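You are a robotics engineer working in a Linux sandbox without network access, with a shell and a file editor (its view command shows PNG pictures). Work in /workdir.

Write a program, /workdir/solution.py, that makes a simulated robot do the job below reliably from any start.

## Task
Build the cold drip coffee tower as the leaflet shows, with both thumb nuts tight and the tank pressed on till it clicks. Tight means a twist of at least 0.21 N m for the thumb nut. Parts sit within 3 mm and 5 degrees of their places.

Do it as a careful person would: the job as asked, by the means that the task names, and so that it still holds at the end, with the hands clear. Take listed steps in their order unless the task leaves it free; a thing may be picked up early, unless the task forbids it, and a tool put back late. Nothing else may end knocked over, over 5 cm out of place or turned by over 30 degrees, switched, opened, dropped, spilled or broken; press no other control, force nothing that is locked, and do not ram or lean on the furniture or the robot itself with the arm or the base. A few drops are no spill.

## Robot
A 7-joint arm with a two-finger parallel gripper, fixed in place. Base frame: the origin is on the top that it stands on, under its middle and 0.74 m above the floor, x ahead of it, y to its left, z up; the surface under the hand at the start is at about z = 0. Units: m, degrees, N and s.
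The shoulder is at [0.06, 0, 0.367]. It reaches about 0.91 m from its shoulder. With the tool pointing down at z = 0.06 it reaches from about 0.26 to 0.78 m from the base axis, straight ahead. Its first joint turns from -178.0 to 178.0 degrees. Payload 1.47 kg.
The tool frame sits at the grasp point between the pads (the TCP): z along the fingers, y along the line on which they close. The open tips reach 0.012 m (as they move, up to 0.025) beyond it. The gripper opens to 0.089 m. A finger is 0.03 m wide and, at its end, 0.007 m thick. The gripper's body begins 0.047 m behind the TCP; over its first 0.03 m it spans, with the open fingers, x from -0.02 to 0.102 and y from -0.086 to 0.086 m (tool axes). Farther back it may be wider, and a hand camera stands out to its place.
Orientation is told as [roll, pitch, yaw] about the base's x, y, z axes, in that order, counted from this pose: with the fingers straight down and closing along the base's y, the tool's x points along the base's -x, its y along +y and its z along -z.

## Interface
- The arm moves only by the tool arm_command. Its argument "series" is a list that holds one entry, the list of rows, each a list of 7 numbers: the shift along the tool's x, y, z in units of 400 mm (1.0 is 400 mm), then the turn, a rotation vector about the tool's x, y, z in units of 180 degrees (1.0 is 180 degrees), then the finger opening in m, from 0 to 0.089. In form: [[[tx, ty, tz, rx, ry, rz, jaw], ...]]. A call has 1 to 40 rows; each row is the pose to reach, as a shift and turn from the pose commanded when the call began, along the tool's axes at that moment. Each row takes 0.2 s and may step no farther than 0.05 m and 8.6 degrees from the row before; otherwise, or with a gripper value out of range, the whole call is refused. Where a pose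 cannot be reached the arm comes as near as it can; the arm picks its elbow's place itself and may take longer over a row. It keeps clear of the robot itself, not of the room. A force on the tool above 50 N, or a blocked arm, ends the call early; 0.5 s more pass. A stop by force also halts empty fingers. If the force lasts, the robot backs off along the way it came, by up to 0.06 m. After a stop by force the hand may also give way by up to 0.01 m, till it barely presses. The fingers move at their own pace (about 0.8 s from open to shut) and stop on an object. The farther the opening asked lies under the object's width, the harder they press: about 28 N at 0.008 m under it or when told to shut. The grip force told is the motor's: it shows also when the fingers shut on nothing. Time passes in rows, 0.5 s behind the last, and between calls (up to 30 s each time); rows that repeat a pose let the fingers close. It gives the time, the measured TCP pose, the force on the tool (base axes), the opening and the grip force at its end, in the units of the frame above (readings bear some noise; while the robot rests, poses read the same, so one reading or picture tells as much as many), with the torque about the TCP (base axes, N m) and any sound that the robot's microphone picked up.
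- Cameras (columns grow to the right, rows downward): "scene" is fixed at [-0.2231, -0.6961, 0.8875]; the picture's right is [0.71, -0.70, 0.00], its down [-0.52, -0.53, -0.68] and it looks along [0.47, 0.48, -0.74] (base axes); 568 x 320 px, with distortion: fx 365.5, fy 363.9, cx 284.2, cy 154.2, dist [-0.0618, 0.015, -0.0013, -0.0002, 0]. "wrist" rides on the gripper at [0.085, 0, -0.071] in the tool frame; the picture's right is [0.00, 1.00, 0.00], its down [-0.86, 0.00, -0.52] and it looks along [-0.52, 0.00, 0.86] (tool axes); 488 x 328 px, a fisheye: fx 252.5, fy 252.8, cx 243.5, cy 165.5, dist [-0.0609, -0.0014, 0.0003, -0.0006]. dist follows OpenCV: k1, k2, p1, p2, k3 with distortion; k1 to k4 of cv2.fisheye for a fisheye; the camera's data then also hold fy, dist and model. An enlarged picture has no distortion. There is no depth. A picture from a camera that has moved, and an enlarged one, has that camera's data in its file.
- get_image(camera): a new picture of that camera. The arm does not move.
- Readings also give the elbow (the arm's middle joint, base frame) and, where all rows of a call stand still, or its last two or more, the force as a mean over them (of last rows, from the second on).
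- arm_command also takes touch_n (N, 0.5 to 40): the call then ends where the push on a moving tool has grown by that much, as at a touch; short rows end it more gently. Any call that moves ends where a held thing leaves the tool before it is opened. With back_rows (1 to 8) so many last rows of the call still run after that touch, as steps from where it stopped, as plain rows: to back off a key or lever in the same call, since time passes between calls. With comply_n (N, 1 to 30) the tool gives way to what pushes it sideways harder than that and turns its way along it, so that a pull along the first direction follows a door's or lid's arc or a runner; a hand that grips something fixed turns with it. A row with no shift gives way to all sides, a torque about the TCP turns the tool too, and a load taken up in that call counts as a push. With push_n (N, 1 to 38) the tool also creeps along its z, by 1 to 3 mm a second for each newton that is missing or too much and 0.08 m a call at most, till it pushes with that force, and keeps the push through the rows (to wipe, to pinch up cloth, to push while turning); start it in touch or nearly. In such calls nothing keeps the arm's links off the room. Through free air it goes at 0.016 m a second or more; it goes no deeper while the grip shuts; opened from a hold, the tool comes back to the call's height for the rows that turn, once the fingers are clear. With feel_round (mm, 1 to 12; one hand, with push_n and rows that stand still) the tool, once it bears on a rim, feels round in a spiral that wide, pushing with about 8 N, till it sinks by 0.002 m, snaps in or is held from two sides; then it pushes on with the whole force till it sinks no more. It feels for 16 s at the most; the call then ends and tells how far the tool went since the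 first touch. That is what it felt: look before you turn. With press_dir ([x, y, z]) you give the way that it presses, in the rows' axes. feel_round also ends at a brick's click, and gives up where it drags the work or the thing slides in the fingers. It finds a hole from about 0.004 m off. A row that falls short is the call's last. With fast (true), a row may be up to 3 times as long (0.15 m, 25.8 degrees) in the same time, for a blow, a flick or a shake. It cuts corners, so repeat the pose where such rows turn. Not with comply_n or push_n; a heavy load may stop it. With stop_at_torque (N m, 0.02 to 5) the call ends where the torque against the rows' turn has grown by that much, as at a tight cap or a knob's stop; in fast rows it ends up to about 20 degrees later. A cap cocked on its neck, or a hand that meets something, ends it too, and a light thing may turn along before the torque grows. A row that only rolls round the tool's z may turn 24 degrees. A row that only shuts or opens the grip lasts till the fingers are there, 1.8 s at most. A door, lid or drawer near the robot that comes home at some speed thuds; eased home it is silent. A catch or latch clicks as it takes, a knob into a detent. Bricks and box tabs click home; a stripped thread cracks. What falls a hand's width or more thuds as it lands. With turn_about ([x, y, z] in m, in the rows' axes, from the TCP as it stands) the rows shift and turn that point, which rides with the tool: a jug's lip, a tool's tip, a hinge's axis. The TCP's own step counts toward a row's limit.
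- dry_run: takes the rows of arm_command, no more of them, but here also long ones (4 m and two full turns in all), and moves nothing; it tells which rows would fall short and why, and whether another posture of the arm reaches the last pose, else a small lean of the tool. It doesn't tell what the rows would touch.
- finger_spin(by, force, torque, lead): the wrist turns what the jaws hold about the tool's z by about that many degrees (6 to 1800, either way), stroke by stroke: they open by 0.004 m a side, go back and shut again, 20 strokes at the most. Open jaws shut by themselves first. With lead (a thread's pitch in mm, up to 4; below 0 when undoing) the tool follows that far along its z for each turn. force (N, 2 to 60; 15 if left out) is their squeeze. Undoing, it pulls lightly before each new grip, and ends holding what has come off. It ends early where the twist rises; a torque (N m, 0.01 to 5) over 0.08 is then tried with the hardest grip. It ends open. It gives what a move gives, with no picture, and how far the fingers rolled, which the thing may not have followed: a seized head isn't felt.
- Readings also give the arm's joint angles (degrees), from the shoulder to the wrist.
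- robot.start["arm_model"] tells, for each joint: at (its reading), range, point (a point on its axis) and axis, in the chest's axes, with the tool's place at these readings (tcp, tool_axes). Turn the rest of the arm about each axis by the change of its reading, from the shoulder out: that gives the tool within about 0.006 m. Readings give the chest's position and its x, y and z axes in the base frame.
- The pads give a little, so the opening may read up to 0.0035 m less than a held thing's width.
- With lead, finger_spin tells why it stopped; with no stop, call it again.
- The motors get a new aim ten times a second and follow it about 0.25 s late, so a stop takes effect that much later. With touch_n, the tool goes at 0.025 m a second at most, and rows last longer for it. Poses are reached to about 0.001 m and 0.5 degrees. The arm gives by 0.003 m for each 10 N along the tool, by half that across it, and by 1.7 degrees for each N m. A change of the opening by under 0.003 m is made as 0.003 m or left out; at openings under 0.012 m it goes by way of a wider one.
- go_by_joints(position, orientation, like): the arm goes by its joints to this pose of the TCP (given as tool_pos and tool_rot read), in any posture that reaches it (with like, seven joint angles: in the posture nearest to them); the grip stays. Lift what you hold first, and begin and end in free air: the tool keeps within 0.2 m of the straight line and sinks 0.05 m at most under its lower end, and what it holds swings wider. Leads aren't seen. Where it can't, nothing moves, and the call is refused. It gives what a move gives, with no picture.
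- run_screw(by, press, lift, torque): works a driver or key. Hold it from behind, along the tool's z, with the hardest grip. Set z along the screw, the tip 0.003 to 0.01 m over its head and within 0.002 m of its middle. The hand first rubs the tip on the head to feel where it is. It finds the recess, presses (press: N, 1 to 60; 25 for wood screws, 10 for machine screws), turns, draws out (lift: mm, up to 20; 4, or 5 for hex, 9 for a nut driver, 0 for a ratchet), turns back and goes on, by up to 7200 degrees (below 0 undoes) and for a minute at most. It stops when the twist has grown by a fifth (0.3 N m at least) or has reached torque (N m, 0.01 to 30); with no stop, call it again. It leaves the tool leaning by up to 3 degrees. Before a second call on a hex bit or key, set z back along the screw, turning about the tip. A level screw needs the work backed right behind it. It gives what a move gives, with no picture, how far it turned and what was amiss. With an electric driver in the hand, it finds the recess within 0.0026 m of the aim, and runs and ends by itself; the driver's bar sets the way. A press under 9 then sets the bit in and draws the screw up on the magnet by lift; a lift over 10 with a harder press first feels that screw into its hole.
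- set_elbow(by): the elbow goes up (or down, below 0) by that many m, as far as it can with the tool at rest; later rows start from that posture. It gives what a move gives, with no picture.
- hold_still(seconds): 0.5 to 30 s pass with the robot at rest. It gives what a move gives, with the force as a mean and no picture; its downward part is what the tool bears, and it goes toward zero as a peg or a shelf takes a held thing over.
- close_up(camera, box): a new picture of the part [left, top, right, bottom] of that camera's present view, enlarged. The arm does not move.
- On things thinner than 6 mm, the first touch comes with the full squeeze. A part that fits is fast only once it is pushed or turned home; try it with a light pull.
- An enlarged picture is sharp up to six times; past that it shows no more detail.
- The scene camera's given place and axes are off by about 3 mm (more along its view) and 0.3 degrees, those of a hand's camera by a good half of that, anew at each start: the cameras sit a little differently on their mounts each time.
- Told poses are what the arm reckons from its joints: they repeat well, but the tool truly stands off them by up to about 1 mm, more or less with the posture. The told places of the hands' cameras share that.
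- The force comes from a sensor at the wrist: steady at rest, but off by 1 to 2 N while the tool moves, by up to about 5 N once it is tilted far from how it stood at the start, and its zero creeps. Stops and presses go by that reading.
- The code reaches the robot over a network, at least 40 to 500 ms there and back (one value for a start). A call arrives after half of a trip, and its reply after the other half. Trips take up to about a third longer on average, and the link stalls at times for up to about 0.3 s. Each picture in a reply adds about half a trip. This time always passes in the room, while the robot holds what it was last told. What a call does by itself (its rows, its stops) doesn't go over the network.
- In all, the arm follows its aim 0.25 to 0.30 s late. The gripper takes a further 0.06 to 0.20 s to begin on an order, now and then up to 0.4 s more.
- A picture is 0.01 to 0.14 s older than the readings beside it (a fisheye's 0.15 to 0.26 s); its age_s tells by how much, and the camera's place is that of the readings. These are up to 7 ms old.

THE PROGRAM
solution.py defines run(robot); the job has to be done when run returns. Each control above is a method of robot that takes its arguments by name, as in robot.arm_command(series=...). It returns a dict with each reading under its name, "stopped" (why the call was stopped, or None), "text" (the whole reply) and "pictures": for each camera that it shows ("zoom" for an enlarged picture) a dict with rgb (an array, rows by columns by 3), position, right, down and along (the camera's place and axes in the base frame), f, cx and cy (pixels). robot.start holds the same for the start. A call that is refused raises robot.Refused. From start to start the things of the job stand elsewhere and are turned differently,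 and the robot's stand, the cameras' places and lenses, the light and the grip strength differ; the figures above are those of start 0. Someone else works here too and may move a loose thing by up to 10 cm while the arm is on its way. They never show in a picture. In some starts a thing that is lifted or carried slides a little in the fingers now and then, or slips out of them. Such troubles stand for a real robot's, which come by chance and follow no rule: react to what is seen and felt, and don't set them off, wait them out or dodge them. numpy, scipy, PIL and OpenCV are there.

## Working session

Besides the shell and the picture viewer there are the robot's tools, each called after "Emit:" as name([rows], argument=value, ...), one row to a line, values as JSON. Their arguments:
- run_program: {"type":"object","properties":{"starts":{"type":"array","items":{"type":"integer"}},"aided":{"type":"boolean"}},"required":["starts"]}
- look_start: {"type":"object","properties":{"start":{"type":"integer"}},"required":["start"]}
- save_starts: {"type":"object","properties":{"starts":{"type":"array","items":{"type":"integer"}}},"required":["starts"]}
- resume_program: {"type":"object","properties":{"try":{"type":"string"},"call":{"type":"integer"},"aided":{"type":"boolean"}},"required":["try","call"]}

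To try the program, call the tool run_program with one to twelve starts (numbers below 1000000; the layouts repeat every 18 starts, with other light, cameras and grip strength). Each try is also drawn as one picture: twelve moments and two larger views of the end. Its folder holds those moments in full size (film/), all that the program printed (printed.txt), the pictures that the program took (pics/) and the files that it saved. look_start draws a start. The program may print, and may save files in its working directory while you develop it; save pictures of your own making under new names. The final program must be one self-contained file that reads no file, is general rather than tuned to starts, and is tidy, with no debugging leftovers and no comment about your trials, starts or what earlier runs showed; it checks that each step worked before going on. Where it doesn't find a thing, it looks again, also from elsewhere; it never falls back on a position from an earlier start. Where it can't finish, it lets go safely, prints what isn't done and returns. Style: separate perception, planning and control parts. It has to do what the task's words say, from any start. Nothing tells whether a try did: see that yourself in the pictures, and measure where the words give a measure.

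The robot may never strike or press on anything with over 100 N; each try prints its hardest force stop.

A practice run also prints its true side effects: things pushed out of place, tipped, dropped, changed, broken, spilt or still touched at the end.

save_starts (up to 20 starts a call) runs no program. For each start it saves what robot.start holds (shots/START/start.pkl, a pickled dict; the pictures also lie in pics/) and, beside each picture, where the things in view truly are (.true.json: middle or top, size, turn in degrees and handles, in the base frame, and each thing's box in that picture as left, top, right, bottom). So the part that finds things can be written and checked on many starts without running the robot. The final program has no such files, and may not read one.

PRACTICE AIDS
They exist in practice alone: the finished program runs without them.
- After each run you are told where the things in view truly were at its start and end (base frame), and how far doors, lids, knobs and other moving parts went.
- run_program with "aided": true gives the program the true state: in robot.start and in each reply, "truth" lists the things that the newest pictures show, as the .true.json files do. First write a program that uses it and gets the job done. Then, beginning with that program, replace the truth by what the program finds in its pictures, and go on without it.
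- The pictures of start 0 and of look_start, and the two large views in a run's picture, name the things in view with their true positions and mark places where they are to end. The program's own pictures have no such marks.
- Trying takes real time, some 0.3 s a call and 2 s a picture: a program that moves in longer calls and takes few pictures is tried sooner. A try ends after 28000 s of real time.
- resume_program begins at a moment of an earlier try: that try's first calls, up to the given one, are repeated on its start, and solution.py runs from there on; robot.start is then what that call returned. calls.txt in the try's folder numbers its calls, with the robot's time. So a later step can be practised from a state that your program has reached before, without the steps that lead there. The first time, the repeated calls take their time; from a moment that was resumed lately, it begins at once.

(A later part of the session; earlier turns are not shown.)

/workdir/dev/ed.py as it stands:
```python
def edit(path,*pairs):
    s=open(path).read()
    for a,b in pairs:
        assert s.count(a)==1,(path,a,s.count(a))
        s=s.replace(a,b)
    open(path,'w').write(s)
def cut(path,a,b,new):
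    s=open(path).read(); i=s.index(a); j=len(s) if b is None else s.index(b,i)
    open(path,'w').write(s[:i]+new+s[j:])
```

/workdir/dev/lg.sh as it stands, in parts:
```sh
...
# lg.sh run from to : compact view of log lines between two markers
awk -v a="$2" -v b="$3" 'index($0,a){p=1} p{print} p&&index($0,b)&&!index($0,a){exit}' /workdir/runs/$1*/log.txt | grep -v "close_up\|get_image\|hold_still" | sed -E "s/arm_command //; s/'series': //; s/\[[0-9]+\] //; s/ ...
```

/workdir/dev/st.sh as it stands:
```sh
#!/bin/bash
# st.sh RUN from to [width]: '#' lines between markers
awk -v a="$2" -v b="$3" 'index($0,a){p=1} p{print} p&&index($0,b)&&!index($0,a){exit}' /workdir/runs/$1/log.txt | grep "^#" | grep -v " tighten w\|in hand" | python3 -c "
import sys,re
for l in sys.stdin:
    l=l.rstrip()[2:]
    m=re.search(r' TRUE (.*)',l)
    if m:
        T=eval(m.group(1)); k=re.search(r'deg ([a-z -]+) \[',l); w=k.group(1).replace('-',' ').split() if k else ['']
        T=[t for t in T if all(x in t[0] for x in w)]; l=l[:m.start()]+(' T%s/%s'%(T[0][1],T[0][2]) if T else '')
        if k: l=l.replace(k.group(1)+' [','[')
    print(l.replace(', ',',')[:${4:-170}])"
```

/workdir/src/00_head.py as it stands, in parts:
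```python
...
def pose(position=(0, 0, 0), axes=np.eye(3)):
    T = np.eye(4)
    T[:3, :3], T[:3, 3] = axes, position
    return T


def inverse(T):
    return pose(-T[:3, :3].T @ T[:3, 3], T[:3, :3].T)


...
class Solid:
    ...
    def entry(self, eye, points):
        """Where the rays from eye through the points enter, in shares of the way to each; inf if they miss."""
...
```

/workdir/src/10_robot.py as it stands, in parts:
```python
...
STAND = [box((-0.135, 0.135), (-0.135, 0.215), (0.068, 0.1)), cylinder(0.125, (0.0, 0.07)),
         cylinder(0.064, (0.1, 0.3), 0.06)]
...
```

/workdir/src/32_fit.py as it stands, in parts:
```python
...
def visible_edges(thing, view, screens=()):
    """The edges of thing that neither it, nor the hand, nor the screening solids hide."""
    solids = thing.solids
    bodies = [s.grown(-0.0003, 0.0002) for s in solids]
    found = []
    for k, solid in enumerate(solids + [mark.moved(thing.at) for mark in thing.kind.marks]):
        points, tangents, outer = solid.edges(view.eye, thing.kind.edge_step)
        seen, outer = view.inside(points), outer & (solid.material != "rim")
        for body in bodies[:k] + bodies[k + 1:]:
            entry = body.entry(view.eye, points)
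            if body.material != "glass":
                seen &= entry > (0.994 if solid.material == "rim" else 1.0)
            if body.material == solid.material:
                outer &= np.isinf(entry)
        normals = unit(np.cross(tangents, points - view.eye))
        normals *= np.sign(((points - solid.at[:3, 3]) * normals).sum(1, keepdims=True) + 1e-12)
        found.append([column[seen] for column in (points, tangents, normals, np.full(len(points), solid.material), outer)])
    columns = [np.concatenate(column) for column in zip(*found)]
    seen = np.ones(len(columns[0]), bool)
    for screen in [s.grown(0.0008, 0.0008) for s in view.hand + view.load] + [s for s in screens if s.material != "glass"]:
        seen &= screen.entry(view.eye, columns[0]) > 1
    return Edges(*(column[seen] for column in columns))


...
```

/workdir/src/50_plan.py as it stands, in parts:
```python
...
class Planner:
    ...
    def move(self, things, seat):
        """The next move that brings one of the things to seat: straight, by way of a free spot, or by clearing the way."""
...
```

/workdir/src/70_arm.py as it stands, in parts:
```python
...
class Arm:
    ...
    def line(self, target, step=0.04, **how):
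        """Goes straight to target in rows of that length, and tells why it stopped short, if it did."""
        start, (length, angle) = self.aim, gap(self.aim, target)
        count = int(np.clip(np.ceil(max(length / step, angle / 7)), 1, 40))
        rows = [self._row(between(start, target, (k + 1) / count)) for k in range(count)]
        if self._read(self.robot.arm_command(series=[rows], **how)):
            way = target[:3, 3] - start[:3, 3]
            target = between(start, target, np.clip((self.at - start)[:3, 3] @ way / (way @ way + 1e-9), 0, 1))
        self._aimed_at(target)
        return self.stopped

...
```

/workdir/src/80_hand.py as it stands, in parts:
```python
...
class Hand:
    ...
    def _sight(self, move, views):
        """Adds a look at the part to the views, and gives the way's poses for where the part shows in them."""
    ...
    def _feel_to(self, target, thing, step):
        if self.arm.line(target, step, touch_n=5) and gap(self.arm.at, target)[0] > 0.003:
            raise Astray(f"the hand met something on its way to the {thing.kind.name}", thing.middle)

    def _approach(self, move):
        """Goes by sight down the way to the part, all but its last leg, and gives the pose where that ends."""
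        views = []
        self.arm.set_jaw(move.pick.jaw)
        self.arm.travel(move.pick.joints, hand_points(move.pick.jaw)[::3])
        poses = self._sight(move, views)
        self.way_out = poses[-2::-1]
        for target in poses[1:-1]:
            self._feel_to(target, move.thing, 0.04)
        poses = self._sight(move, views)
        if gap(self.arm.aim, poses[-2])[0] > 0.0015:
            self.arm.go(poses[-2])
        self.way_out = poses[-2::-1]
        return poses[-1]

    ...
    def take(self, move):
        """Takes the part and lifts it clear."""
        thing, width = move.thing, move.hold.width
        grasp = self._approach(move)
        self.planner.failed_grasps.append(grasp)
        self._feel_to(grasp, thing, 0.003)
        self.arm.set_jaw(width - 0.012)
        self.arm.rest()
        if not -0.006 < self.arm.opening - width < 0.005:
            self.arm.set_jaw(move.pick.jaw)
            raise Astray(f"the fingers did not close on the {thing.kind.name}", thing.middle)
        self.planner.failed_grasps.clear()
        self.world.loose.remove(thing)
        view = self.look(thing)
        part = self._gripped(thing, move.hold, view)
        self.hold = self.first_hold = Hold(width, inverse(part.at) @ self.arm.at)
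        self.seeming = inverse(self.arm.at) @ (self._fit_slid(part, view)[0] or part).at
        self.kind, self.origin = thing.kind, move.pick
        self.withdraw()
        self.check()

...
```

```bash
cd /workdir; export OMP_NUM_THREADS=1 OPENBLAS_NUM_THREADS=1; python3 - <<'E'
import sys; sys.path.insert(0,'dev')
from ed import edit
edit('src/00_head.py',("    return pose(-T[:3, :3].T @ T[:3, 3], T[:3, :3].T)\n","    return np.linalg.inv(T)\n"))
edit('src/32_fit.py',('''"""The edges of thing that neither it, nor the hand, nor the screening solids hide."""''','''"""The edges of thing that neither it, nor the robot, nor the screening solids hide."""'''),
 ("for s in view.hand + view.load] + [s for s in screens if s.material != \"glass\"]:\n        seen &= screen.entry(view.eye, columns[0]) > 1",
  "for s in view.hand + view.load + STAND] + list(screens):\n        if screen.material != \"glass\":\n            seen &= screen.entry(view.eye, columns[0]) > 1"))
edit('src/80_hand.py',("""            self._feel_to(target, move.thing, 0.04)
        poses = self._sight(move, views)""","""            self._feel_to(target, move.thing, 0.04)
        self.planner.failed_grasps.append(poses[-1])
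        poses = self._sight(move, views)"""),
("""        grasp = self._approach(move)
        self.planner.failed_grasps.append(grasp)
        self._feel_to(grasp, thing, 0.003)""","""        self._feel_to(self._approach(move), thing, 0.003)"""))
E
grep -n "screen.material" -B3 -A3 src/32_fit.py
grep -n "=== STEP\|RECOVER" runs/026_start139/log.txt | cut -c1-150; dev/st.sh 026_start139 "=== STEP 3" "=== STEP 4" 200 2>/dev/null | head -60
```

```text
48-    columns = [np.concatenate(column) for column in zip(*found)]
49-    seen = np.ones(len(columns[0]), bool)
50-    for screen in [s.grown(0.0008, 0.0008) for s in view.hand + view.load + STAND] + list(screens):
51:        if screen.material != "glass":
52-            seen &= screen.entry(view.eye, columns[0]) > 1
53-    return Edges(*(column[seen] for column in columns))
54-
117:# === STEP 0 long sleeve call 95
173:# === STEP 1 long sleeve call 133
230:# === STEP 2 carafe call 172
290:# === STEP 3 wide-hole shelf call 213
330:# RECOVER Trouble the wide-hole shelf is not held so that it can be put in its place
350:# RECOVER Astray the wide-hole shelf is not where it was
436:# === STEP 4 grounds cup call 309
495:# === STEP 5 stem filter call 350
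554:# === STEP 6 short sleeve call 391
616:# === STEP 7 short sleeve call 434
679:# === STEP 8 small-hole shelf call 478
744:# === STEP 9 collar call 523
809:# === STEP 10 collar call 569
873:# === STEP 11 thumb nut call 614
1050:# === STEP 12 thumb nut call 756
1090:# RECOVER Trouble the arm was stopped: stopped in row 1: the arm was blocked (hand on something outside); the commanded pose is now the measured 
1098:# RECOVER Trouble the thumb nut stands aside from where it was expected
1287:# === STEP 13 drip valve call 940
1348:# === STEP 14 tank call 983
1447:# === STEP 15 lid call 1051
=== STEP 3 wide-hole shelf call 213
move 0.9s wide-hole shelf [163.1,167.2,22.7] t0.6 y94.7 hold F16/22 room 9.4 spot wide-hole shelf [0.0,340.0,8.3] t0.0 y-170.0
d058 _sight w1.23 ev0.84 len0.93 d [1.4,2.1,1.1] 0.1deg [164.6,169.3,23.8] t0.6 y94.6  T[0.164,0.168,0.025]/0
d059 _sight w1.19 ev0.80 len0.84 d [1.6,2.1,1.5] 0.2deg [164.7,169.2,24.2] t0.6 y94.5  T[0.164,0.168,0.025]/0
d060 _fit_slid REJECT ev0.35 len0.77 d [0.0,0.0,0.0] 0.0deg [167.3,169.5,35.4] t21.7 y94.5  T[0.164,0.169,0.026]/1
d061 _fit_held REJECT ev0.34 len0.77 d [0.0,0.0,0.0] 0.0deg [182.7,194.5,154.9] t21.5 y94.5  T[0.18,0.194,0.145]/1
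d062 _fit_slid REJECT ev0.34 len0.77 d [0.0,0.0,0.0] 0.0deg [182.7,194.5,154.9] t21.5 y94.5  T[0.18,0.194,0.145]/1
d063 _fit_held REJECT ev0.34 len0.77 d [0.0,0.0,0.0] 0.0deg [182.7,194.5,154.9] t21.5 y94.5  T[0.18,0.194,0.145]/1
d064 tipped REJECT ev0.34 len0.77 d [0.0,0.0,0.0] 0.0deg [182.7,194.5,154.9] t21.5 y94.5  T[0.18,0.194,0.145]/1
d065 tipped REJECT ev0.26 len0.64 d [0.0,0.0,0.0] 0.0deg [187.3,194.9,162.1] t43.5 y94.6  T[0.18,0.194,0.145]/1
d066 tipped REJECT ev0.24 len0.65 d [0.0,0.0,0.0] 0.0deg [184.7,194.6,158.7] t32.5 y94.6  T[0.18,0.194,0.145]/1
d067 tipped w1.22 ev0.80 len0.71 d [-1.6,0.8,-6.4] 9.5deg [180.0,195.1,144.5] t1.8 y92.9  T[0.18,0.194,0.145]/1
d068 tipped w1.31 ev0.87 len0.71 d [-0.7,0.6,-2.0] 1.1deg [180.5,194.8,144.7] t0.2 y93.7  T[0.18,0.194,0.145]/1
d069 tipped REJECT ev0.31 len0.64 d [0.0,0.0,0.0] 0.0deg [182.7,194.5,154.7] t29.8 y86.2  T[0.18,0.194,0.145]/1
d070 tipped REJECT ev0.27 len0.73 d [0.0,0.0,0.0] 0.0deg [182.7,194.5,154.8] t23.7 y90.5  T[0.18,0.194,0.145]/1
d071 tipped REJECT ev0.33 len0.72 d [0.0,0.0,0.0] 0.0deg [182.8,194.5,155.1] t24.4 y98.6  T[0.18,0.194,0.145]/1
d072 tipped REJECT ev0.26 len0.71 d [0.0,0.0,0.0] 0.0deg [182.8,194.5,155.2] t31.0 y103.0  T[0.18,0.194,0.145]/1
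d073 tipped REJECT ev0.31 len0.51 d [0.0,0.0,0.0] 0.0deg [185.1,186.4,154.4] t21.4 y115.1  T[0.18,0.194,0.145]/1
d074 tipped REJECT ev0.36 len0.54 d [0.0,0.0,0.0] 0.0deg [183.5,190.3,154.8] t21.5 y104.8  T[0.18,0.194,0.145]/1
d075 tipped REJECT ev0.26 len0.82 d [0.0,0.0,0.0] 0.0deg [182.7,198.7,154.8] t21.6 y84.3  T[0.18,0.194,0.145]/1
d076 tipped REJECT ev0.24 len0.71 d [0.0,0.0,0.0] 0.0deg [183.4,202.8,154.4] t21.6 y73.9  T[0.18,0.194,0.145]/1
RECOVER Trouble the wide-hole shelf is not held so that it can be put in its place
d077 _fit_held w1.31 ev0.87 len0.71 d [-0.0,0.0,-0.0] 0.1deg [0.0,-500.1,124.8] t0.2 y-6.7  T[0.0,-0.5,0.125]/1
d078 _fit_slid w1.37 ev0.93 len0.70 d [0.3,0.4,-0.5] 1.0deg [0.4,-499.7,124.3] t0.9 y-7.2  T[0.0,-0.5,0.125]/1
d079 _fit_held REJECT ev0.35 len0.77 d [0.0,0.0,0.0] 0.0deg [-0.8,-502.2,135.1] t21.4 y-6.0  T[0.0,-0.5,0.125]/1
move 0.2s wide-hole shelf [0.0,-500.0,12.5] t0.0 y-6.8 hold 0 room 60.0 spot None
d080 _sight REJECT ev0.42 len0.92 d [0.0,0.0,0.0] 0.0deg [0.0,-500.0,12.5] t0.0 y173.2  T[0.0,-0.498,0.005]/0
RECOVER Astray the wide-hole shelf is not where it was
guess 0.5s 1 False wide-hole shelf [1.2,-498.0,5.0] t0.0 y173.3 d081
d082 identify 2.2s [1.0,-498.0,5.0] wide-hole shelf [0.6,-496.8,4.8] t0.0 y173.1 ev0.00
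move 0.2s wide-hole shelf [0.6,-496.8,5.0] t0.0 y173.1 hold 0 room 60.0 spot None
d083 _sight w1.43 ev0.96 len0.92 d [-0.0,-0.5,-0.3] 0.1deg [0.5,-497.3,4.7] t0.0 y173.1  T[0.0,-0.498,0.005]/0
d084 _sight w1.43 ev0.95 len0.86 d [0.1,-0.5,-0.3] 0.0deg [0.7,-497.3,4.7] t0.0 y173.1  T[0.0,-0.498,0.005]/0
d085 _gripped w1.30 ev0.89 len0.69 d [0.4,0.0,-0.0] 0.0deg [1.2,-496.6,5.0] t0.0 y173.1  T[0.0,-0.497,0.005]/0
d086 _fit_slid w1.30 ev0.88 len0.69 d [-0.2,0.1,-0.4] 0.1deg [1.0,-496.6,4.6] t0.1 y173.1  T[0.0,-0.497,0.005]/0
d087 _fit_held w1.27 ev0.87 len0.71 d [0.1,-0.2,-0.0] 0.1deg [1.4,-496.8,124.6] t0.0 y173.2  T[0.001,-0.497,0.125]/0
d088 _fit_slid w1.30 ev0.89 len0.71 d [-0.2,-0.0,-0.4] 1.0deg [1.2,-496.6,124.2] t1.0 y173.4  T[0.001,-0.497,0.125]/0
d089 _fit_held w1.30 ev0.89 len0.71 d [-0.0,-0.1,0.0] 0.2deg [1.1,-496.6,124.2] t0.1 y173.3  T[0.001,-0.497,0.125]/0
d090 _sight_seat w1.37 ev0.89 len1.09 d [0.3,0.3,-0.5] 0.1deg [261.3,-65.2,121.2] t0.0 y78.5  T[0.26,-0.065,0.122]/0
d091 _sight_seat w1.44 ev0.96 len0.08 d [-0.1,-0.3,-0.1] 0.0deg [261.3,-65.5,121.6] t0.0 y78.5 
d092 _fit_held w1.25 ev0.89 len0.68 d [0.1,-0.0,-0.0] 0.2deg [301.6,-73.2,278.3] t0.2 y78.5  T[0.301,-0.073,0.278]/0
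d093 _fit_slid w1.25 ev0.88 len0.68 d [0.2,0.2,-0.7] 0.3deg [301.8,-73.0,277.5] t0.4 y78.6  T[0.301,-0.073,0.278]/0
d094 _fit_held w1.25 ev0.89 len0.68 d [0.1,-0.1,-0.0] 0.1deg [301.7,-73.1,277.8] t0.1 y78.6  T[0.301,-0.073,0.278]/0
thread True -15.3 [ 0.4 -0.2  0. ] [0.02 0.08 0.  ]
insert True [-0.2,-1.1,-0.3]
d095 sits_right w1.10 ev0.85 len0.75 d [0.6,0.1,-1.2] 0.2deg [261.8,-65.5,130.9] t0.0 y78.3  T[0.261,-0.066,0.132]/0
=== STEP 4 grounds cup call 309
```

```bash
cd /workdir; sed -n 1050,1125p runs/026_start139/log.txt | grep -v "close_up\|get_image\|hold_still" | sed -E "s/arm_command //; s/'series': //; s/ TRUE.*', \[/ T[/; s/\.0([],])/\1/g; s/, /,/g" | cut -c1-260
```

```text
# === STEP 12 thumb nut call 756
# move 17.9s thumb nut [374.9,-38.3,7.5] t0.0 y0.0 hold F30/15 room 17.4 spot thumb nut [240,-300,7.5] t0.0 y31.0
757 [3424] go_by_joints {'position': [0.298,-0.108,0.333],'orientation': [-2.987,-5.246,-167.909],'like': [-20.792,-37.459,-2.583,147.578,-2.176,75.872,-34.042]} 1257.3 [0.2976,-0.1088,0.3331] [-2.7,-5.3,-167.8] [0.5,0.5,0.4] [-0.05,0.08,-0.01] 0.0485 0.1 [-19
758 [3426] go_by_joints {'position': [0.376,-0.039,0.32],'orientation': [0.002,15.002,-45.001],'like': [-28.684,-19.218,14.435,135.355,12.348,76.843,-154.783]} 1260.4 [0.3757,-0.0393,0.3199] [0,15.1,-44.9] [0.4,0.1,0.5] [-0.03,0.04,0] 0.0485 0.0 [-25.6,-19,11.
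759 [3427] go_by_joints {'position': [0.376,-0.039,0.149],'orientation': [0,15,-45],'like': [-26.995,0.56,15.544,148.58,11.661,44.053,-155.734]} 1261.9 [0.3752,-0.0392,0.1494] [0,15.2,-44.9] [0.8,-0.1,0.1] [0.03,0.13,0] 0.0485 0.1 [-23.6,0.5,12.1,148.5,11.8,44
# d222 _sight w1.43 ev0.97 len0.18 d [1,0.1,0] 0.0deg thumb nut [375.9,-38.2,7.5] t0.0 y-45.0  T[0.375,-0.038,0.008],0)]
762 [3430] {'3 rows->[-21.3,0.7,77.1,0,0,0,48]','touch_n': 5} 1267.1 [0.3765,-0.0397,0.0693] [0.1,15.1,-44.9] [0.8,0.5,0.5] [-0.08,0.12,0.03] 0.0485 0.1 [-23,16.3,11.5,148.3,10.7,28.8,-156.6] 
763 [3431] {'1 rows->[-5.7,-0,21.3,0,0,0,48]','touch_n': 5} 1268.6 [0.3764,-0.0396,0.0471] [0.1,15.1,-44.9] [0.5,-0.1,0.3] [0.01,0.08,0] 0.0485 0.1 [-22.8,21,11.2,147.5,10.2,24.8,-156.6] 
# d223 _sight w1.43 ev0.96 len0.18 d [0.9,-0.1,-0.6] 0.0deg thumb nut [375.8,-38.4,6.9] t0.0 y-45.0  T[0.375,-0.038,0.008],0)]
766 [3440] {'7 rows->[-4.7,-0.2,17.4,-0,-0,-0,48]','touch_n': 5} 1272.1 [0.3765,-0.0398,0.0293] [0.1,15.1,-44.9] [0.6,0.3,0.3] [-0.05,0.09,0.01] 0.0485 0.1 [-22.6,24.9,10.9,146.6,9.7,21.9,-156.7] 
767 [3441] {'1 rows->[0,0,0,0,0,0,18]'} 1273.3 [0.3765,-0.0398,0.0294] [0.1,15.1,-44.9] [0.9,0.2,0.8] [-0.03,0.12,0.02] 0.0292 26.8 [-22.6,24.9,10.9,146.7,9.7,21.9,-156.7] mean force: [0.75,0.28,0.64]
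# d224 _gripped w1.43 ev0.96 len0.15 d [-0.3,0.4,-0] 0.0deg thumb nut [375.1,-38.3,7.5] t0.0 y-45.0  T[0.375,-0.039,0.008],0)]
# d225 _fit_slid w1.43 ev0.96 len0.15 d [0.3,-0.4,-0.9] 0.1deg thumb nut [375.4,-38.7,6.6] t0.1 y-45.0  T[0.375,-0.039,0.008],0)]
770 [3444] {'1 rows->[4.7,0,-17.4,0,0,0,18]'} 1275.6 [0.3765,-0.0398,0.0476] [0.1,15.1,-44.9] [0.6,0.1,-0.8] [0,0.11,0.01] 0.0292 26.0 [-23.1,20.9,11.5,147.6,9.9,24.9,-156.4] 
771 [3444] {'1 rows->[5.7,0,-21.3,0,0,0,18]'} 1276.4 [0.3761,-0.0396,0.0695] [0.1,15.1,-44.9] [0.5,-0.2,-0.3] [0.04,0.08,-0.02] 0.0292 27.1 [-23.6,16.2,12.1,148.4,10.3,28.7,-156.3] 
772 [3446] {'3 rows->[20.7,0,-77.3,0,0,0,18]'} 1277.8 [0.3761,-0.0399,0.1489] [0.1,15.1,-44.9] [0.3,0.3,0.1] [-0.05,0.03,0] 0.0292 27.1 [-24.4,0.7,12.8,148.4,11.7,44.2,-156] 
# d226 _fit_held w1.42 ev0.97 len0.14 d [0.1,0,0] 0.0deg thumb nut [374.8,-38.2,126.9] t0.0 y-45.0  T[0.375,-0.039,0.127],0)]
# d227 _fit_slid w1.42 ev0.97 len0.15 d [0.4,-0.3,-0.9] 0.0deg thumb nut [375.1,-38.6,126] t0.0 y-45.0  T[0.375,-0.039,0.127],0)]
# d228 _fit_held w1.42 ev0.97 len0.15 d [0.1,0,0] 0.0deg thumb nut [375.1,-38.6,126] t0.1 y-45.0  T[0.375,-0.039,0.127],0)]
# in hand [-5.8,0,28.7] [0.26,0.002,-0.966]
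775 [3457] go_by_joints {'position': [0.239,-0.298,0.22],'orientation': [0.105,15.077,120.993],'like': [-36.266,-24.431,-26.938,163.097,-23.731,25.548,16.812]} 1284.8 [0.2385,-0.2994,0.2204] [0.2,15.1,121] [0.4,-0.7,-0.3] [0.13,0.08,-0.01] 0.0292 26.5 [-36.9,-
776 [3458] go_by_joints {'position': [0.239,-0.298,0.149],'orientation': [0.102,15.075,120.994],'like': [-35.395,-6.388,-28.676,165.61,-19.885,5.269,14.294]} 1286.0 [0.2386,-0.2989,0.1493] [0.1,15.3,121.1] [0.7,-0.6,-0.3] [0.11,0.1,-0.03] 0.0292 26.9 [-34.3,-6
# d229 _fit_held w1.42 ev0.97 len0.15 d [-0.1,0,0] 0.0deg thumb nut [240.1,-299.9,127.6] t0.2 y121.0  T[0.239,-0.3,0.128],0)]
# d230 _fit_slid w1.43 ev0.97 len0.14 d [-0.4,0.6,-1.1] 0.1deg thumb nut [239.8,-299.3,126.5] t0.3 y121.0  T[0.239,-0.3,0.128],0)]
# d231 _fit_held w1.42 ev0.97 len0.15 d [-0.1,-0,0] 0.0deg thumb nut [239.9,-299.5,126.8] t0.1 y121.0  T[0.239,-0.3,0.128],0)]
# in hand [-5.8,0,28.7] [0.26,0.002,-0.966]
779 [3461] {'1 rows->[0,0,0,-0,-0,-0,18]'} 1288.2 [0.2384,-0.2987,0.1494] [0.1,15.2,121.1] [0.7,-0.6,-0.2] [0.12,0.11,-0.03] 0.0292 26.2 [-34.3,-6.5,-30.2,165.7,-21.2,5.1,14.9] mean force: [0.7,-0.75,-0.22]
780 [3469] {'3 rows->[-28.1,-0.2,104.3,0,0,0,18]','touch_n': 4} 1293.2 [0.24,-0.303,0.0489] [0.4,15.5,120.9] [0.2,-0.8,-0.4] [0.12,0.04,-0.01] 0.0292 26.7 [-78.4,26.6,27,158.9,35.8,-22.8,-31.8] the wrist leant on something,up to 47 N | hardest press of base,tr
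781 [3469] {'1 rows->[0,0,0,0,0,0,48]'} 1294.4 [0.2402,-0.3035,0.0491] [0.4,15.5,120.9] [0.2,-0.5,0.4] [0.11,0.05,-0.01] 0.0485 0.2 [-78.3,26.6,26.9,158.9,35.8,-22.7,-31.8] mean force: [0.3,-0.63,0.14] | hardest press of base,trunk or arm so far: 39 N | stops 
782 [3473] {'3 rows->[22.5,-1,-97.9,0.3,-0.4,-0.1,48]'} 1295.7 [0.2464,-0.3115,0.0554] [0.5,16.7,121] [0.5,-0.4,-0.1] [0.08,0.09,-0.02] 0.0485 0.0 [-68.8,23.8,14.9,159.7,21.1,-20.9,-17.8] the wrist leant on something,up to 51 N | hardest press of base,trunk or
# RECOVER Trouble the arm was stopped: stopped in row 1: the arm was blocked (hand on something outside); the commanded pose is now the measured one
784 [3479] {'3 rows->[12.6,0.3,-94.2,0.4,-1.6,-0,48]'} 1298.5 [0.2394,-0.2969,0.1487] [0,15.1,121.1] [0.2,-0.4,-0.1] [0.07,0.04,-0.03] 0.0485 0.1 [-33.8,-6.5,-30.5,165.8,-21.1,5.1,15.1] the wrist leant on something,up to 7 N | hardest press of base,trunk or ar
# move 0.1s thumb nut [240,-300,7.5] t0.0 y121.0 hold 0 room 60.0 spot None
785 [3480] go_by_joints {'position': [0.24,-0.3,0.148],'orientation': [-0,0,120.964],'like': [-59.044,-1.481,0,153.509,-0.007,27.966,0.027]} 1300.2 [0.2395,-0.2999,0.1484] [-0.1,0,121] [0.7,-0.1,0.2] [0.03,0.1,-0.01] 0.0485 0.2 [-55.2,-1.6,-3.9,153.6,0.1,27.9,
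# d232 _sight w1.47 ev0.99 len0.18 d [-9.2,-8.2,-0.4] 0.0deg thumb nut [230.8,-308.2,7.1] t0.0 y121.0  T[0.23,-0.309,0.008],0)]
# RECOVER Trouble the thumb nut stands aside from where it was expected
# move 0.1s thumb nut [230.8,-308.2,7.5] t0.0 y121.0 hold 0 room 60.0 spot None
788 [3483] go_by_joints {'position': [0.231,-0.308,0.148],'orientation': [0,0,120.964],'like': [-61.007,-1.065,0,153.011,-0.007,28.049,-1.935]} 1303.4 [0.2311,-0.3082,0.1483] [-0.1,0.1,121] [0.7,-0.2,0.4] [0.04,0.11,0] 0.0485 0.0 [-56,-1.1,-5,153.1,0.1,27.9,-2
# d233 _sight w1.46 ev0.99 len0.18 d [0.1,-0.3,-0.3] 0.0deg thumb nut [230.9,-308.5,7.2] t0.0 y121.0  T[0.23,-0.309,0.008],0)]
791 [3487] {'3 rows->[0.3,0.1,80,0,-0,0,48]','touch_n': 5} 1308.7 [0.2309,-0.3083,0.0677] [-0.2,0,121] [0.6,-0.5,0.4] [0.08,0.1,-0.02] 0.0485 0.1 [-59.8,16,-0.9,152.4,2.1,11.6,-3.6] hardest press of base,trunk or arm so far: 48 N | stops so far: 2
792 [3488] {'1 rows->[-0,0,22,0,0,0,48]','touch_n': 5} 1310.1 [0.231,-0.3081,0.0459] [-0.2,0.1,121] [0.5,-0.3,0.4] [0.08,0.08,-0.01] 0.0485 0.0 [-60.1,20.9,-0.4,151.4,2.6,7.6,-4] hardest press of base,trunk or arm so far: 48 N | stops so far: 2
# d234 _sight w1.44 ev0.96 len0.18 d [0.1,-0.2,-0.5] 0.0deg thumb nut [231,-308.4,7] t0.0 y121.0  T[0.23,-0.309,0.008],0)]
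795 [3491] {'7 rows->[-0.1,-0.1,18,0,-0,-0,48]','touch_n': 5} 1313.7 [0.2314,-0.3081,0.0284] [-0.2,0.1,121] [0.7,-0.2,0.3] [0.04,0.12,-0.01] 0.0485 0.0 [-60.4,25,-0.1,150.4,2.8,4.5,-4.2] hardest press of base,trunk or arm so far: 48 N | stops so far: 2
796 [3492] {'1 rows->[0,0,0,0,0,0,18]'} 1314.9 [0.2314,-0.3081,0.0283] [-0.2,0.1,121] [0.7,0.2,0.5] [0,0.13,-0.02] 0.0292 26.9 [-60.4,25,-0.1,150.4,2.8,4.5,-4.2] mean force: [0.66,0.02,0.43] | hardest press of base,trunk or arm so far: 48 N | stops so far: 2
# d235 _gripped w1.40 ev0.96 len0.14 d [0.2,-0.3,-0] 0.0deg thumb nut [232.3,-308.1,7.5] t0.0 y121.0  T[0.231,-0.309,0.008],0)]
# d236 _fit_slid w1.40 ev0.96 len0.14 d [-0.2,0.3,-0.5] 0.2deg thumb nut [232.1,-307.7,7] t0.2 y121.0  T[0.231,-0.309,0.008],0)]
799 [3495] {'1 rows->[0,-0,-18,0,0,0,18]'} 1317.3 [0.2307,-0.3079,0.0465] [-0.2,0.1,121] [0.7,-0.2,-0.1] [0.06,0.1,-0.02] 0.0292 27.1 [-60,20.8,-0.5,151.5,2.7,7.6,-4.1] hardest press of base,trunk or arm so far: 48 N | stops so far: 2
800 [3496] {'1 rows->[0,-0,-22,0,0,0,18]'} 1318.2 [0.2309,-0.3082,0.0685] [-0.2,0.1,121] [0.6,-0.5,-0.7] [0.1,0.09,-0.01] 0.0292 27.3 [-59.4,15.8,-1.2,152.4,2.4,11.7,-3.9] hardest press of base,trunk or arm so far: 48 N | stops so far: 2
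801 [3497] {'2 rows->[0,-0,-80,0,0,0,18]'} 1319.2 [0.2311,-0.308,0.1485] [-0.1,0.1,121] [0.6,-0.4,-0.1] [0.08,0.09,-0.02] 0.0292 26.9 [-58,-1.2,-3,153.2,0.1,27.9,-2.1] hardest press of base,trunk or arm so far: 48 N | stops so far: 2
# d237 _fit_held w1.46 ev0.99 len0.14 d [-0,-0,0] 0.0deg thumb nut [231.7,-307.8,127.2] t0.1 y121.0  T[0.231,-0.308,0.127],0)]
# d238 _fit_slid w1.46 ev0.99 len0.14 d [-0.5,0.8,-0.9] 0.2deg thumb nut [231.2,-307,126.3] t0.2 y121.0  T[0.231,-0.308,0.127],0)]
# d239 _fit_held w1.46 ev0.99 len0.14 d [-0,0,0] 0.0deg thumb nut [231.5,-307.4,126.8] t0.2 y121.0  T[0.231,-0.308,0.127],0)]
# in hand [0.5,0.1,28.4] [0.001,-0.004,-1]
804 [3502] go_by_joints {'position': [0.317,-0.149,0.25],'orientation': [-1.951,-0.109,137.532],'like': [-35.243,-29.044,3.937,157.455,4.923,51.373,7.636]} 1323.4 [0.3174,-0.1501,0.2498] [-1.8,-0.2,137.4] [0.6,0,-0.6] [0.02,0.1,-0.01] 0.0292 26.9 [-35.1,-28.9,
805 [3503] go_by_joints {'position': [0.274,0.004,0.309],'orientation': [-0.248,0.074,153.629],'like': [-12.486,-56.987,10.874,161.711,9.647,74.847,17.371]} 1324.8 [0.2734,0.0038,0.3081] [-0.1,-0.1,153.8] [0.5,-0.4,-0.7] [0.08,0.09,-0.01] 0.0292 27.0 [-12.8,-5
```

View /workdir/runs/026_start139/film.png

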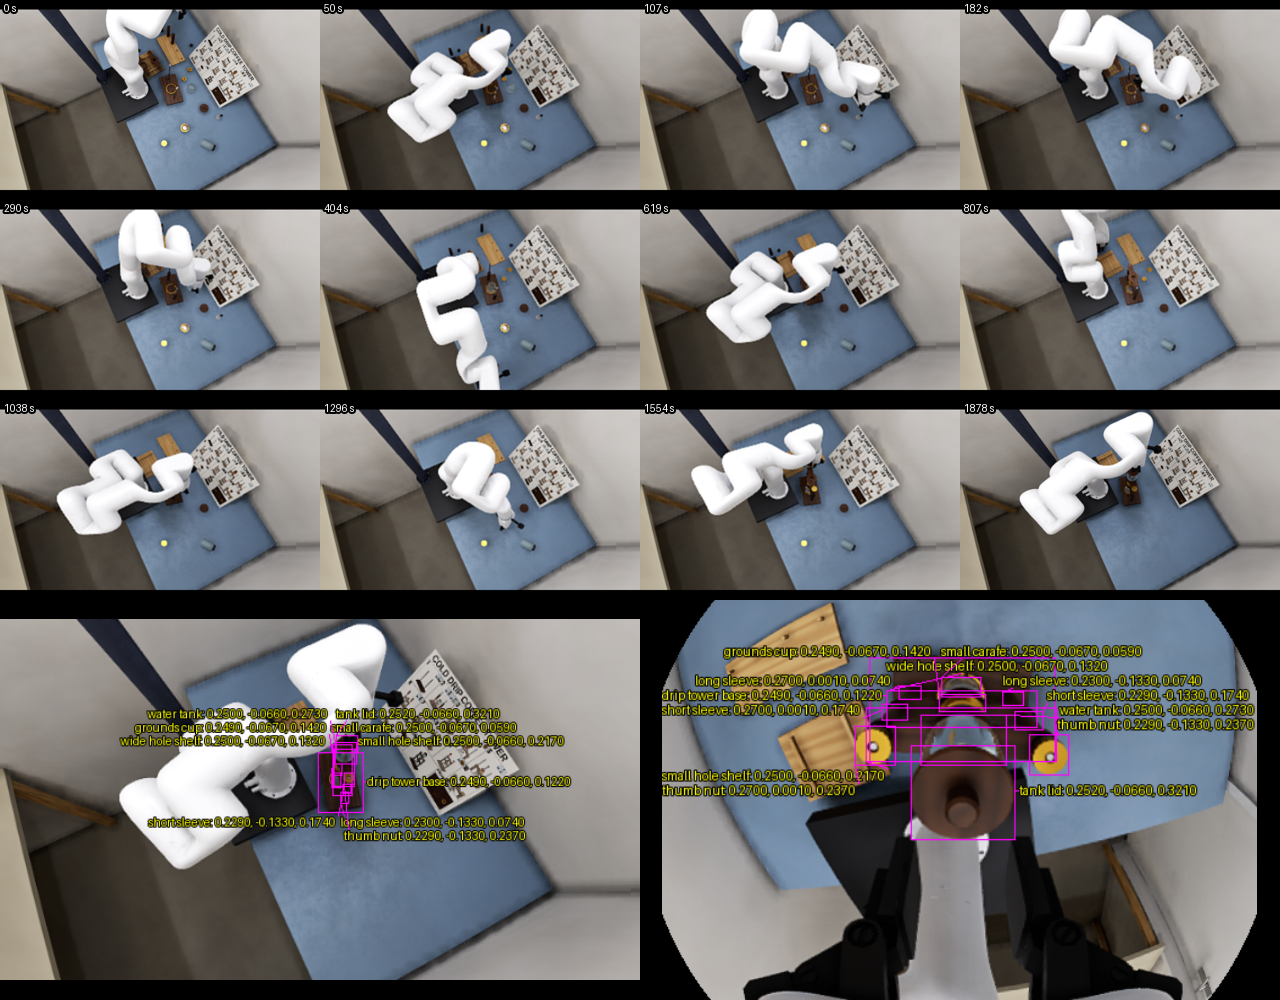

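```bash
cd /workdir; export OMP_NUM_THREADS=1 OPENBLAS_NUM_THREADS=1; sed -n '/^class Kinematics/,$p' src/10_robot.py; cat src/70_arm.py; grep -h "leant on" runs/02[1-6]*/log.txt | wc -l;  grep -l "leant on" runs/0*/log.txt; grep "_sight_seat" runs/026_start139/log.txt | grep -v " rod" | cut -c1-110 | tail -12
```

```text
class Kinematics:
    """The arm's joints and links, from the model that the robot tells."""

    # Balls round the links: the joint that carries them, their place in the straight arm, their radius.
    BALLS = [(1, (0.06, 0.105, 0.367), 0.07), (1, (0.06, 0.1, 0.45), 0.065), (1, (0.06, 0.04, 0.51), 0.06),
             (1, (0.06, 0.0, 0.56), 0.056), (2, (0.085, 0.0, 0.62), 0.056), (2, (0.112, -0.015, 0.66), 0.06),
             (3, (0.112, -0.095, 0.66), 0.062), (3, (0.075, -0.09, 0.71), 0.055), (3, (0.04, -0.055, 0.755), 0.054),
             (3, (0.035, 0.0, 0.78), 0.056), (3, (0.035, 0.0, 0.825), 0.052), (4, (0.035, -0.005, 0.87), 0.052),
             (4, (0.035, -0.04, 0.91), 0.046), (4, (0.035, -0.07, 0.955), 0.042), (4, (0.035, -0.07, 1.0), 0.046),
             (5, (0.035, -0.015, 1.003), 0.048), (5, (0.035, 0.025, 1.003), 0.048), (5, (0.0, 0.0, 1.025), 0.048),
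             (5, (-0.041, 0.0, 1.005), 0.046)]

    def __init__(self, start):
        model = start["arm_model"]
        chest = pose(start["chest position"], np.array(start["chest axes"]).T)
        self.range = np.array(model["range"], float) + (4, -4)
        self.range[3:] = (38, self.range[3, 1] + 2.5), (-115, 115), (-35, self.range[5, 1]), (-160, 160)
        self.axes = unit(np.array(model["axis"]) @ chest[:3, :3].T)
        self.points = apply(chest, model["point"])
        self.tool = chest @ pose(model["tcp"], Rotation.from_matrix(np.array(model["tool_axes"]).T).as_matrix())
        _, self.axes, self.points, self.tool = self._chain(-np.array(model["at"]))

    def _chain(self, joints):
        spins = Rotation.from_rotvec(self.axes * np.radians(joints)[:, None]).as_matrix()
        links = np.tile(np.eye(4), (7, 1, 1))
        links[:, :3, :3] = spins
        links[:, :3, 3] = self.points - np.einsum("nij,nj->ni", spins, self.points)
        for k in range(1, 7):
            links[k] = links[k - 1] @ links[k]
        axes = np.einsum("nij,nj->ni", links[:, :3, :3], self.axes)
        points = np.einsum("nij,nj->ni", links[:, :3, :3], self.points) + links[:, :3, 3]
        return links, axes, points, links[6] @ self.tool

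    def forward(self, joints):
        return self._chain(np.asarray(joints, float))[3]

    def balls(self, joints):
        links = self._chain(np.asarray(joints, float))[0]
        return (np.array([apply(links[k], place) for k, place, _ in self.BALLS]),
                np.array([radius for *_, radius in self.BALLS]))

    def _rates(self, joints):
        _, axes, points, tool = self._chain(joints)
        return tool, np.vstack([np.cross(axes, tool[:3, 3] - points).T, 0.3 * axes.T])

    def solve(self, target, guess, free=np.ones(7)):
        """Joint angles near guess that reach target with the free joints; None if it is out of reach."""
        joints = np.array(guess, float)
        for _ in range(25):
            tool, J = self._rates(joints)
            spin = Rotation.from_matrix(target[:3, :3] @ tool[:3, :3].T).as_rotvec()
            error = np.r_[target[:3, 3] - tool[:3, 3], 0.3 * spin]
            if np.linalg.norm(error) < 1e-4:
                return joints
            J = J * free
            step = np.degrees(J.T @ np.linalg.solve(J @ J.T + 2e-5 * np.eye(6), error))
            joints += step * min(1, 25 / np.abs(step).max())
        return None

    def allows(self, joints):
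        return joints is not None and ((joints >= self.range[:, 0]) & (joints <= self.range[:, 1])).all()

    def postures(self, target):
        """Elbow-up joint angles for a pose: first with the arm in one plane, then with the elbow swung aside."""
        wrist = target[:3, 3] - 0.25 * target[:3, 2] - SHOULDER
        azimuth, span = bearing(wrist), np.linalg.norm(wrist)
        bend = np.interp(span, (0.2, 0.45, 0.6, 0.72), (175, 135, 100, 50))
        lean = np.interp(span, (0.2, 0.45, 0.72), (-35, 0, 55))
        spin = wrap(180 + azimuth - bearing(target[:3, 1]) + 90)
        joints = self.solve(target, (azimuth, lean, 0, bend, 0, 180 - bend - lean, spin), np.arange(7) != 2)
        queue = [] if joints is None else [(joints, np.eye(7)[2] * (1, -1)[side], 0) for side in (0, 1)]
        for count, (joints, swing, steps) in enumerate(queue):
            if count and self.allows(wrap(joints)):
                yield wrap(joints)
            idle = np.linalg.svd(self._rates(joints)[1])[2][-1]
            idle *= np.sign(idle @ swing)
            further = self.solve(target, joints + 22 * idle) if steps < 7 else None
            if further is not None:
                queue.append((further, idle, steps + 1))


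# ======================================================================================
# Control: the arm
# ======================================================================================

class Arm:
    """Moves the tool in the base frame and keeps the newest readings."""

    def __init__(self, robot, planner):
        self.robot, self.planner = robot, planner
        self.jaw, self.clicks, self.trail = OPEN, 0, []
        self._read(robot.start)

    def _read(self, reply):
        """Takes in a reply, and tells why its call was stopped, if it was."""
        self.text, self.stopped, self.resting = reply["text"], reply["stopped"], False
        self.at = self.aim = pose(reply["tool_pos"], tool_axes(*reply["tool_rot"][::-1]))
        self.joints, self.opening = np.array(reply["joint angles"]), reply["opening"]
        self.force, self.moment = np.array(reply["contact_force"]), np.array(reply["moment"])
        self.clicks += any(line.startswith("heard") and ("snap" in line or "click" in line)
                           for line in self.text.splitlines())
        return self.stopped

    def _aimed_at(self, aim):
        """Takes aim as the pose last commanded, unless the reply speaks against that."""
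        off, askew = gap(aim, self.at)
        if off < 0.0022 and askew < 1.5 and "measured one" not in self.text:
            self.aim = aim

    def _row(self, target):
        step = inverse(self.aim) @ target
        spin = Rotation.from_matrix(step[:3, :3]).as_rotvec(degrees=True)
        return [float(v) for v in (*step[:3, 3] / 0.4, *spin / 180, self.jaw)]

    def line(self, target, step=0.04, **how):
        """Goes straight to target in rows of that length, and tells why it stopped short, if it did."""
        start, (length, angle) = self.aim, gap(self.aim, target)
        count = int(np.clip(np.ceil(max(length / step, angle / 7)), 1, 40))
        rows = [self._row(between(start, target, (k + 1) / count)) for k in range(count)]
        if self._read(self.robot.arm_command(series=[rows], **how)):
            way = target[:3, 3] - start[:3, 3]
            target = between(start, target, np.clip((self.at - start)[:3, 3] @ way / (way @ way + 1e-9), 0, 1))
        self._aimed_at(target)
        return self.stopped

    def go(self, target, **how):
        """Goes straight to target, where nothing should be in the way."""
        if self.line(target, **how) or self.aim is not target and self.line(target, **how):
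            raise Trouble(f"the arm was stopped: {self.stopped}")

    def rise(self, level):
        """Goes straight up to level, as far as it can."""
        target = shifted(self.aim, Z * (level - self.aim[2, 3]))
        if level > self.aim[2, 3] and not self.line(target) and self.aim is not target:
            self.line(target)

    def _by_joints(self, joints):
        target = self.planner.kinematics.forward(joints)
        angles = Rotation.from_matrix(target[:3, :3] @ TOOL_DOWN).as_euler("xyz", degrees=True)
        try:
            reply = self.robot.go_by_joints(position=target[:3, 3].tolist(), orientation=angles.tolist(), like=joints.tolist())
        except self.robot.Refused:
            if gap(self.aim, target)[0] > 0.3:
                raise Trouble("the arm finds no way") from None
            return self.go(target)
        if self._read(reply):
            raise Trouble(f"the arm was stopped: {self.stopped}")
        self._aimed_at(target)

    def travel(self, goal, points):
        """Goes by joints to the posture goal; points are the hand and its load, in the tool's frame."""
        for stop in self.planner.route(self.joints, goal, points, self.trail):
            start = self.joints
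            self.trail = [start] + self.trail[:3]
            count = int(np.ceil(np.abs((stop - start) * (1, 1.2, 1, 1, 0.7, 0.7, 0.3)).max() / 65))
            for k in range(count):
                self._by_joints(start + (stop - start) * (k + 1) / count)

    def rest(self):
        """Lets the arm come to rest."""
        if not self.resting:
            aim = self.aim
            self._read(self.robot.hold_still(seconds=0.5))
            self.aim, self.resting = aim, True

    def set_jaw(self, opening):
        opening = float(np.clip(opening, 0, OPEN))
        if opening != self.jaw:
            self.jaw = opening
            self.line(self.aim)

    def push_down(self, force):
        """Pushes straight down with that force for a while."""
        down = (self.aim[:3, :3].T @ -Z).tolist()
        self._read(self.robot.arm_command(series=[[self._row(self.aim)] * 10], push_n=force, press_dir=down))

    def spin(self, degrees, torque, lead):
        """Turns what lies between the jaws like a nut, and tells whether the twist rose to the torque."""
        self._read(self.robot.finger_spin(by=degrees, force=15, torque=torque, lead=lead))
        return "rose to the torque" in self.text
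4
runs/026_start139/log.txt
# d103 _sight_seat w1.28 ev0.95 len0.48 d [-1.0, -0.3, -1.1] 0.0deg wide-hole shelf [260.9, -65.8, 131.0] t0.0
# d116 _sight_seat w1.20 ev0.97 len0.39 d [0.0, 0.1, -0.2] 0.0deg grounds cup [261.1, -65.2, 140.8] t0.0 y78.5
# d129 _sight_seat w1.31 ev0.84 len1.50 d [0.1, 0.1, -1.2] 0.0deg base [260.4, -65.6, 120.6] t0.0 y78.5  TRUE 
# d143 _sight_seat w1.24 ev0.78 len1.32 d [-0.5, 0.2, 0.1] 0.1deg base [260.3, -65.3, 121.8] t0.0 y78.4  TRUE 
# d158 _sight_seat w1.32 ev0.85 len0.53 d [0.5, 0.0, -0.3] 0.4deg base [261.4, -65.2, 121.5] t0.0 y78.7  TRUE 
# d171 _sight_seat w1.32 ev0.87 len1.10 d [-0.7, 0.3, -0.4] 0.0deg base [260.3, -65.2, 121.3] t0.0 y78.7  TRUE
# d185 _sight_seat w1.28 ev0.82 len0.82 d [-0.4, -0.4, -0.5] 0.1deg base [260.3, -65.5, 121.2] t0.0 y78.6  TRU
# d199 _sight_seat w1.32 ev0.86 len1.14 d [-0.9, 0.2, -0.6] 0.1deg base [259.9, -65.2, 121.1] t0.0 y78.7  TRUE
# d240 _sight_seat REJECT ev0.36 len0.82 d [0.0, 0.0, 0.0] 0.0deg base [260.4, -65.2, 121.7] t0.0 y78.7  TRUE 
# d271 _sight_seat w1.02 ev0.72 len0.42 d [-8.8, 2.1, 1.7] 2.6deg small-hole shelf [250.6, -66.3, 217.6] t0.0 
# d294 _sight_seat w1.33 ev0.93 len0.25 d [-0.2, -0.1, -0.6] 0.0deg drip valve [250.9, -66.0, 222.0] t0.0 y76.
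# d307 _sight_seat w0.96 ev0.91 len0.29 d [-0.5, 0.2, -0.4] 0.0deg tank [250.7, -65.8, 272.6] t0.0 y76.9  TRUE
```

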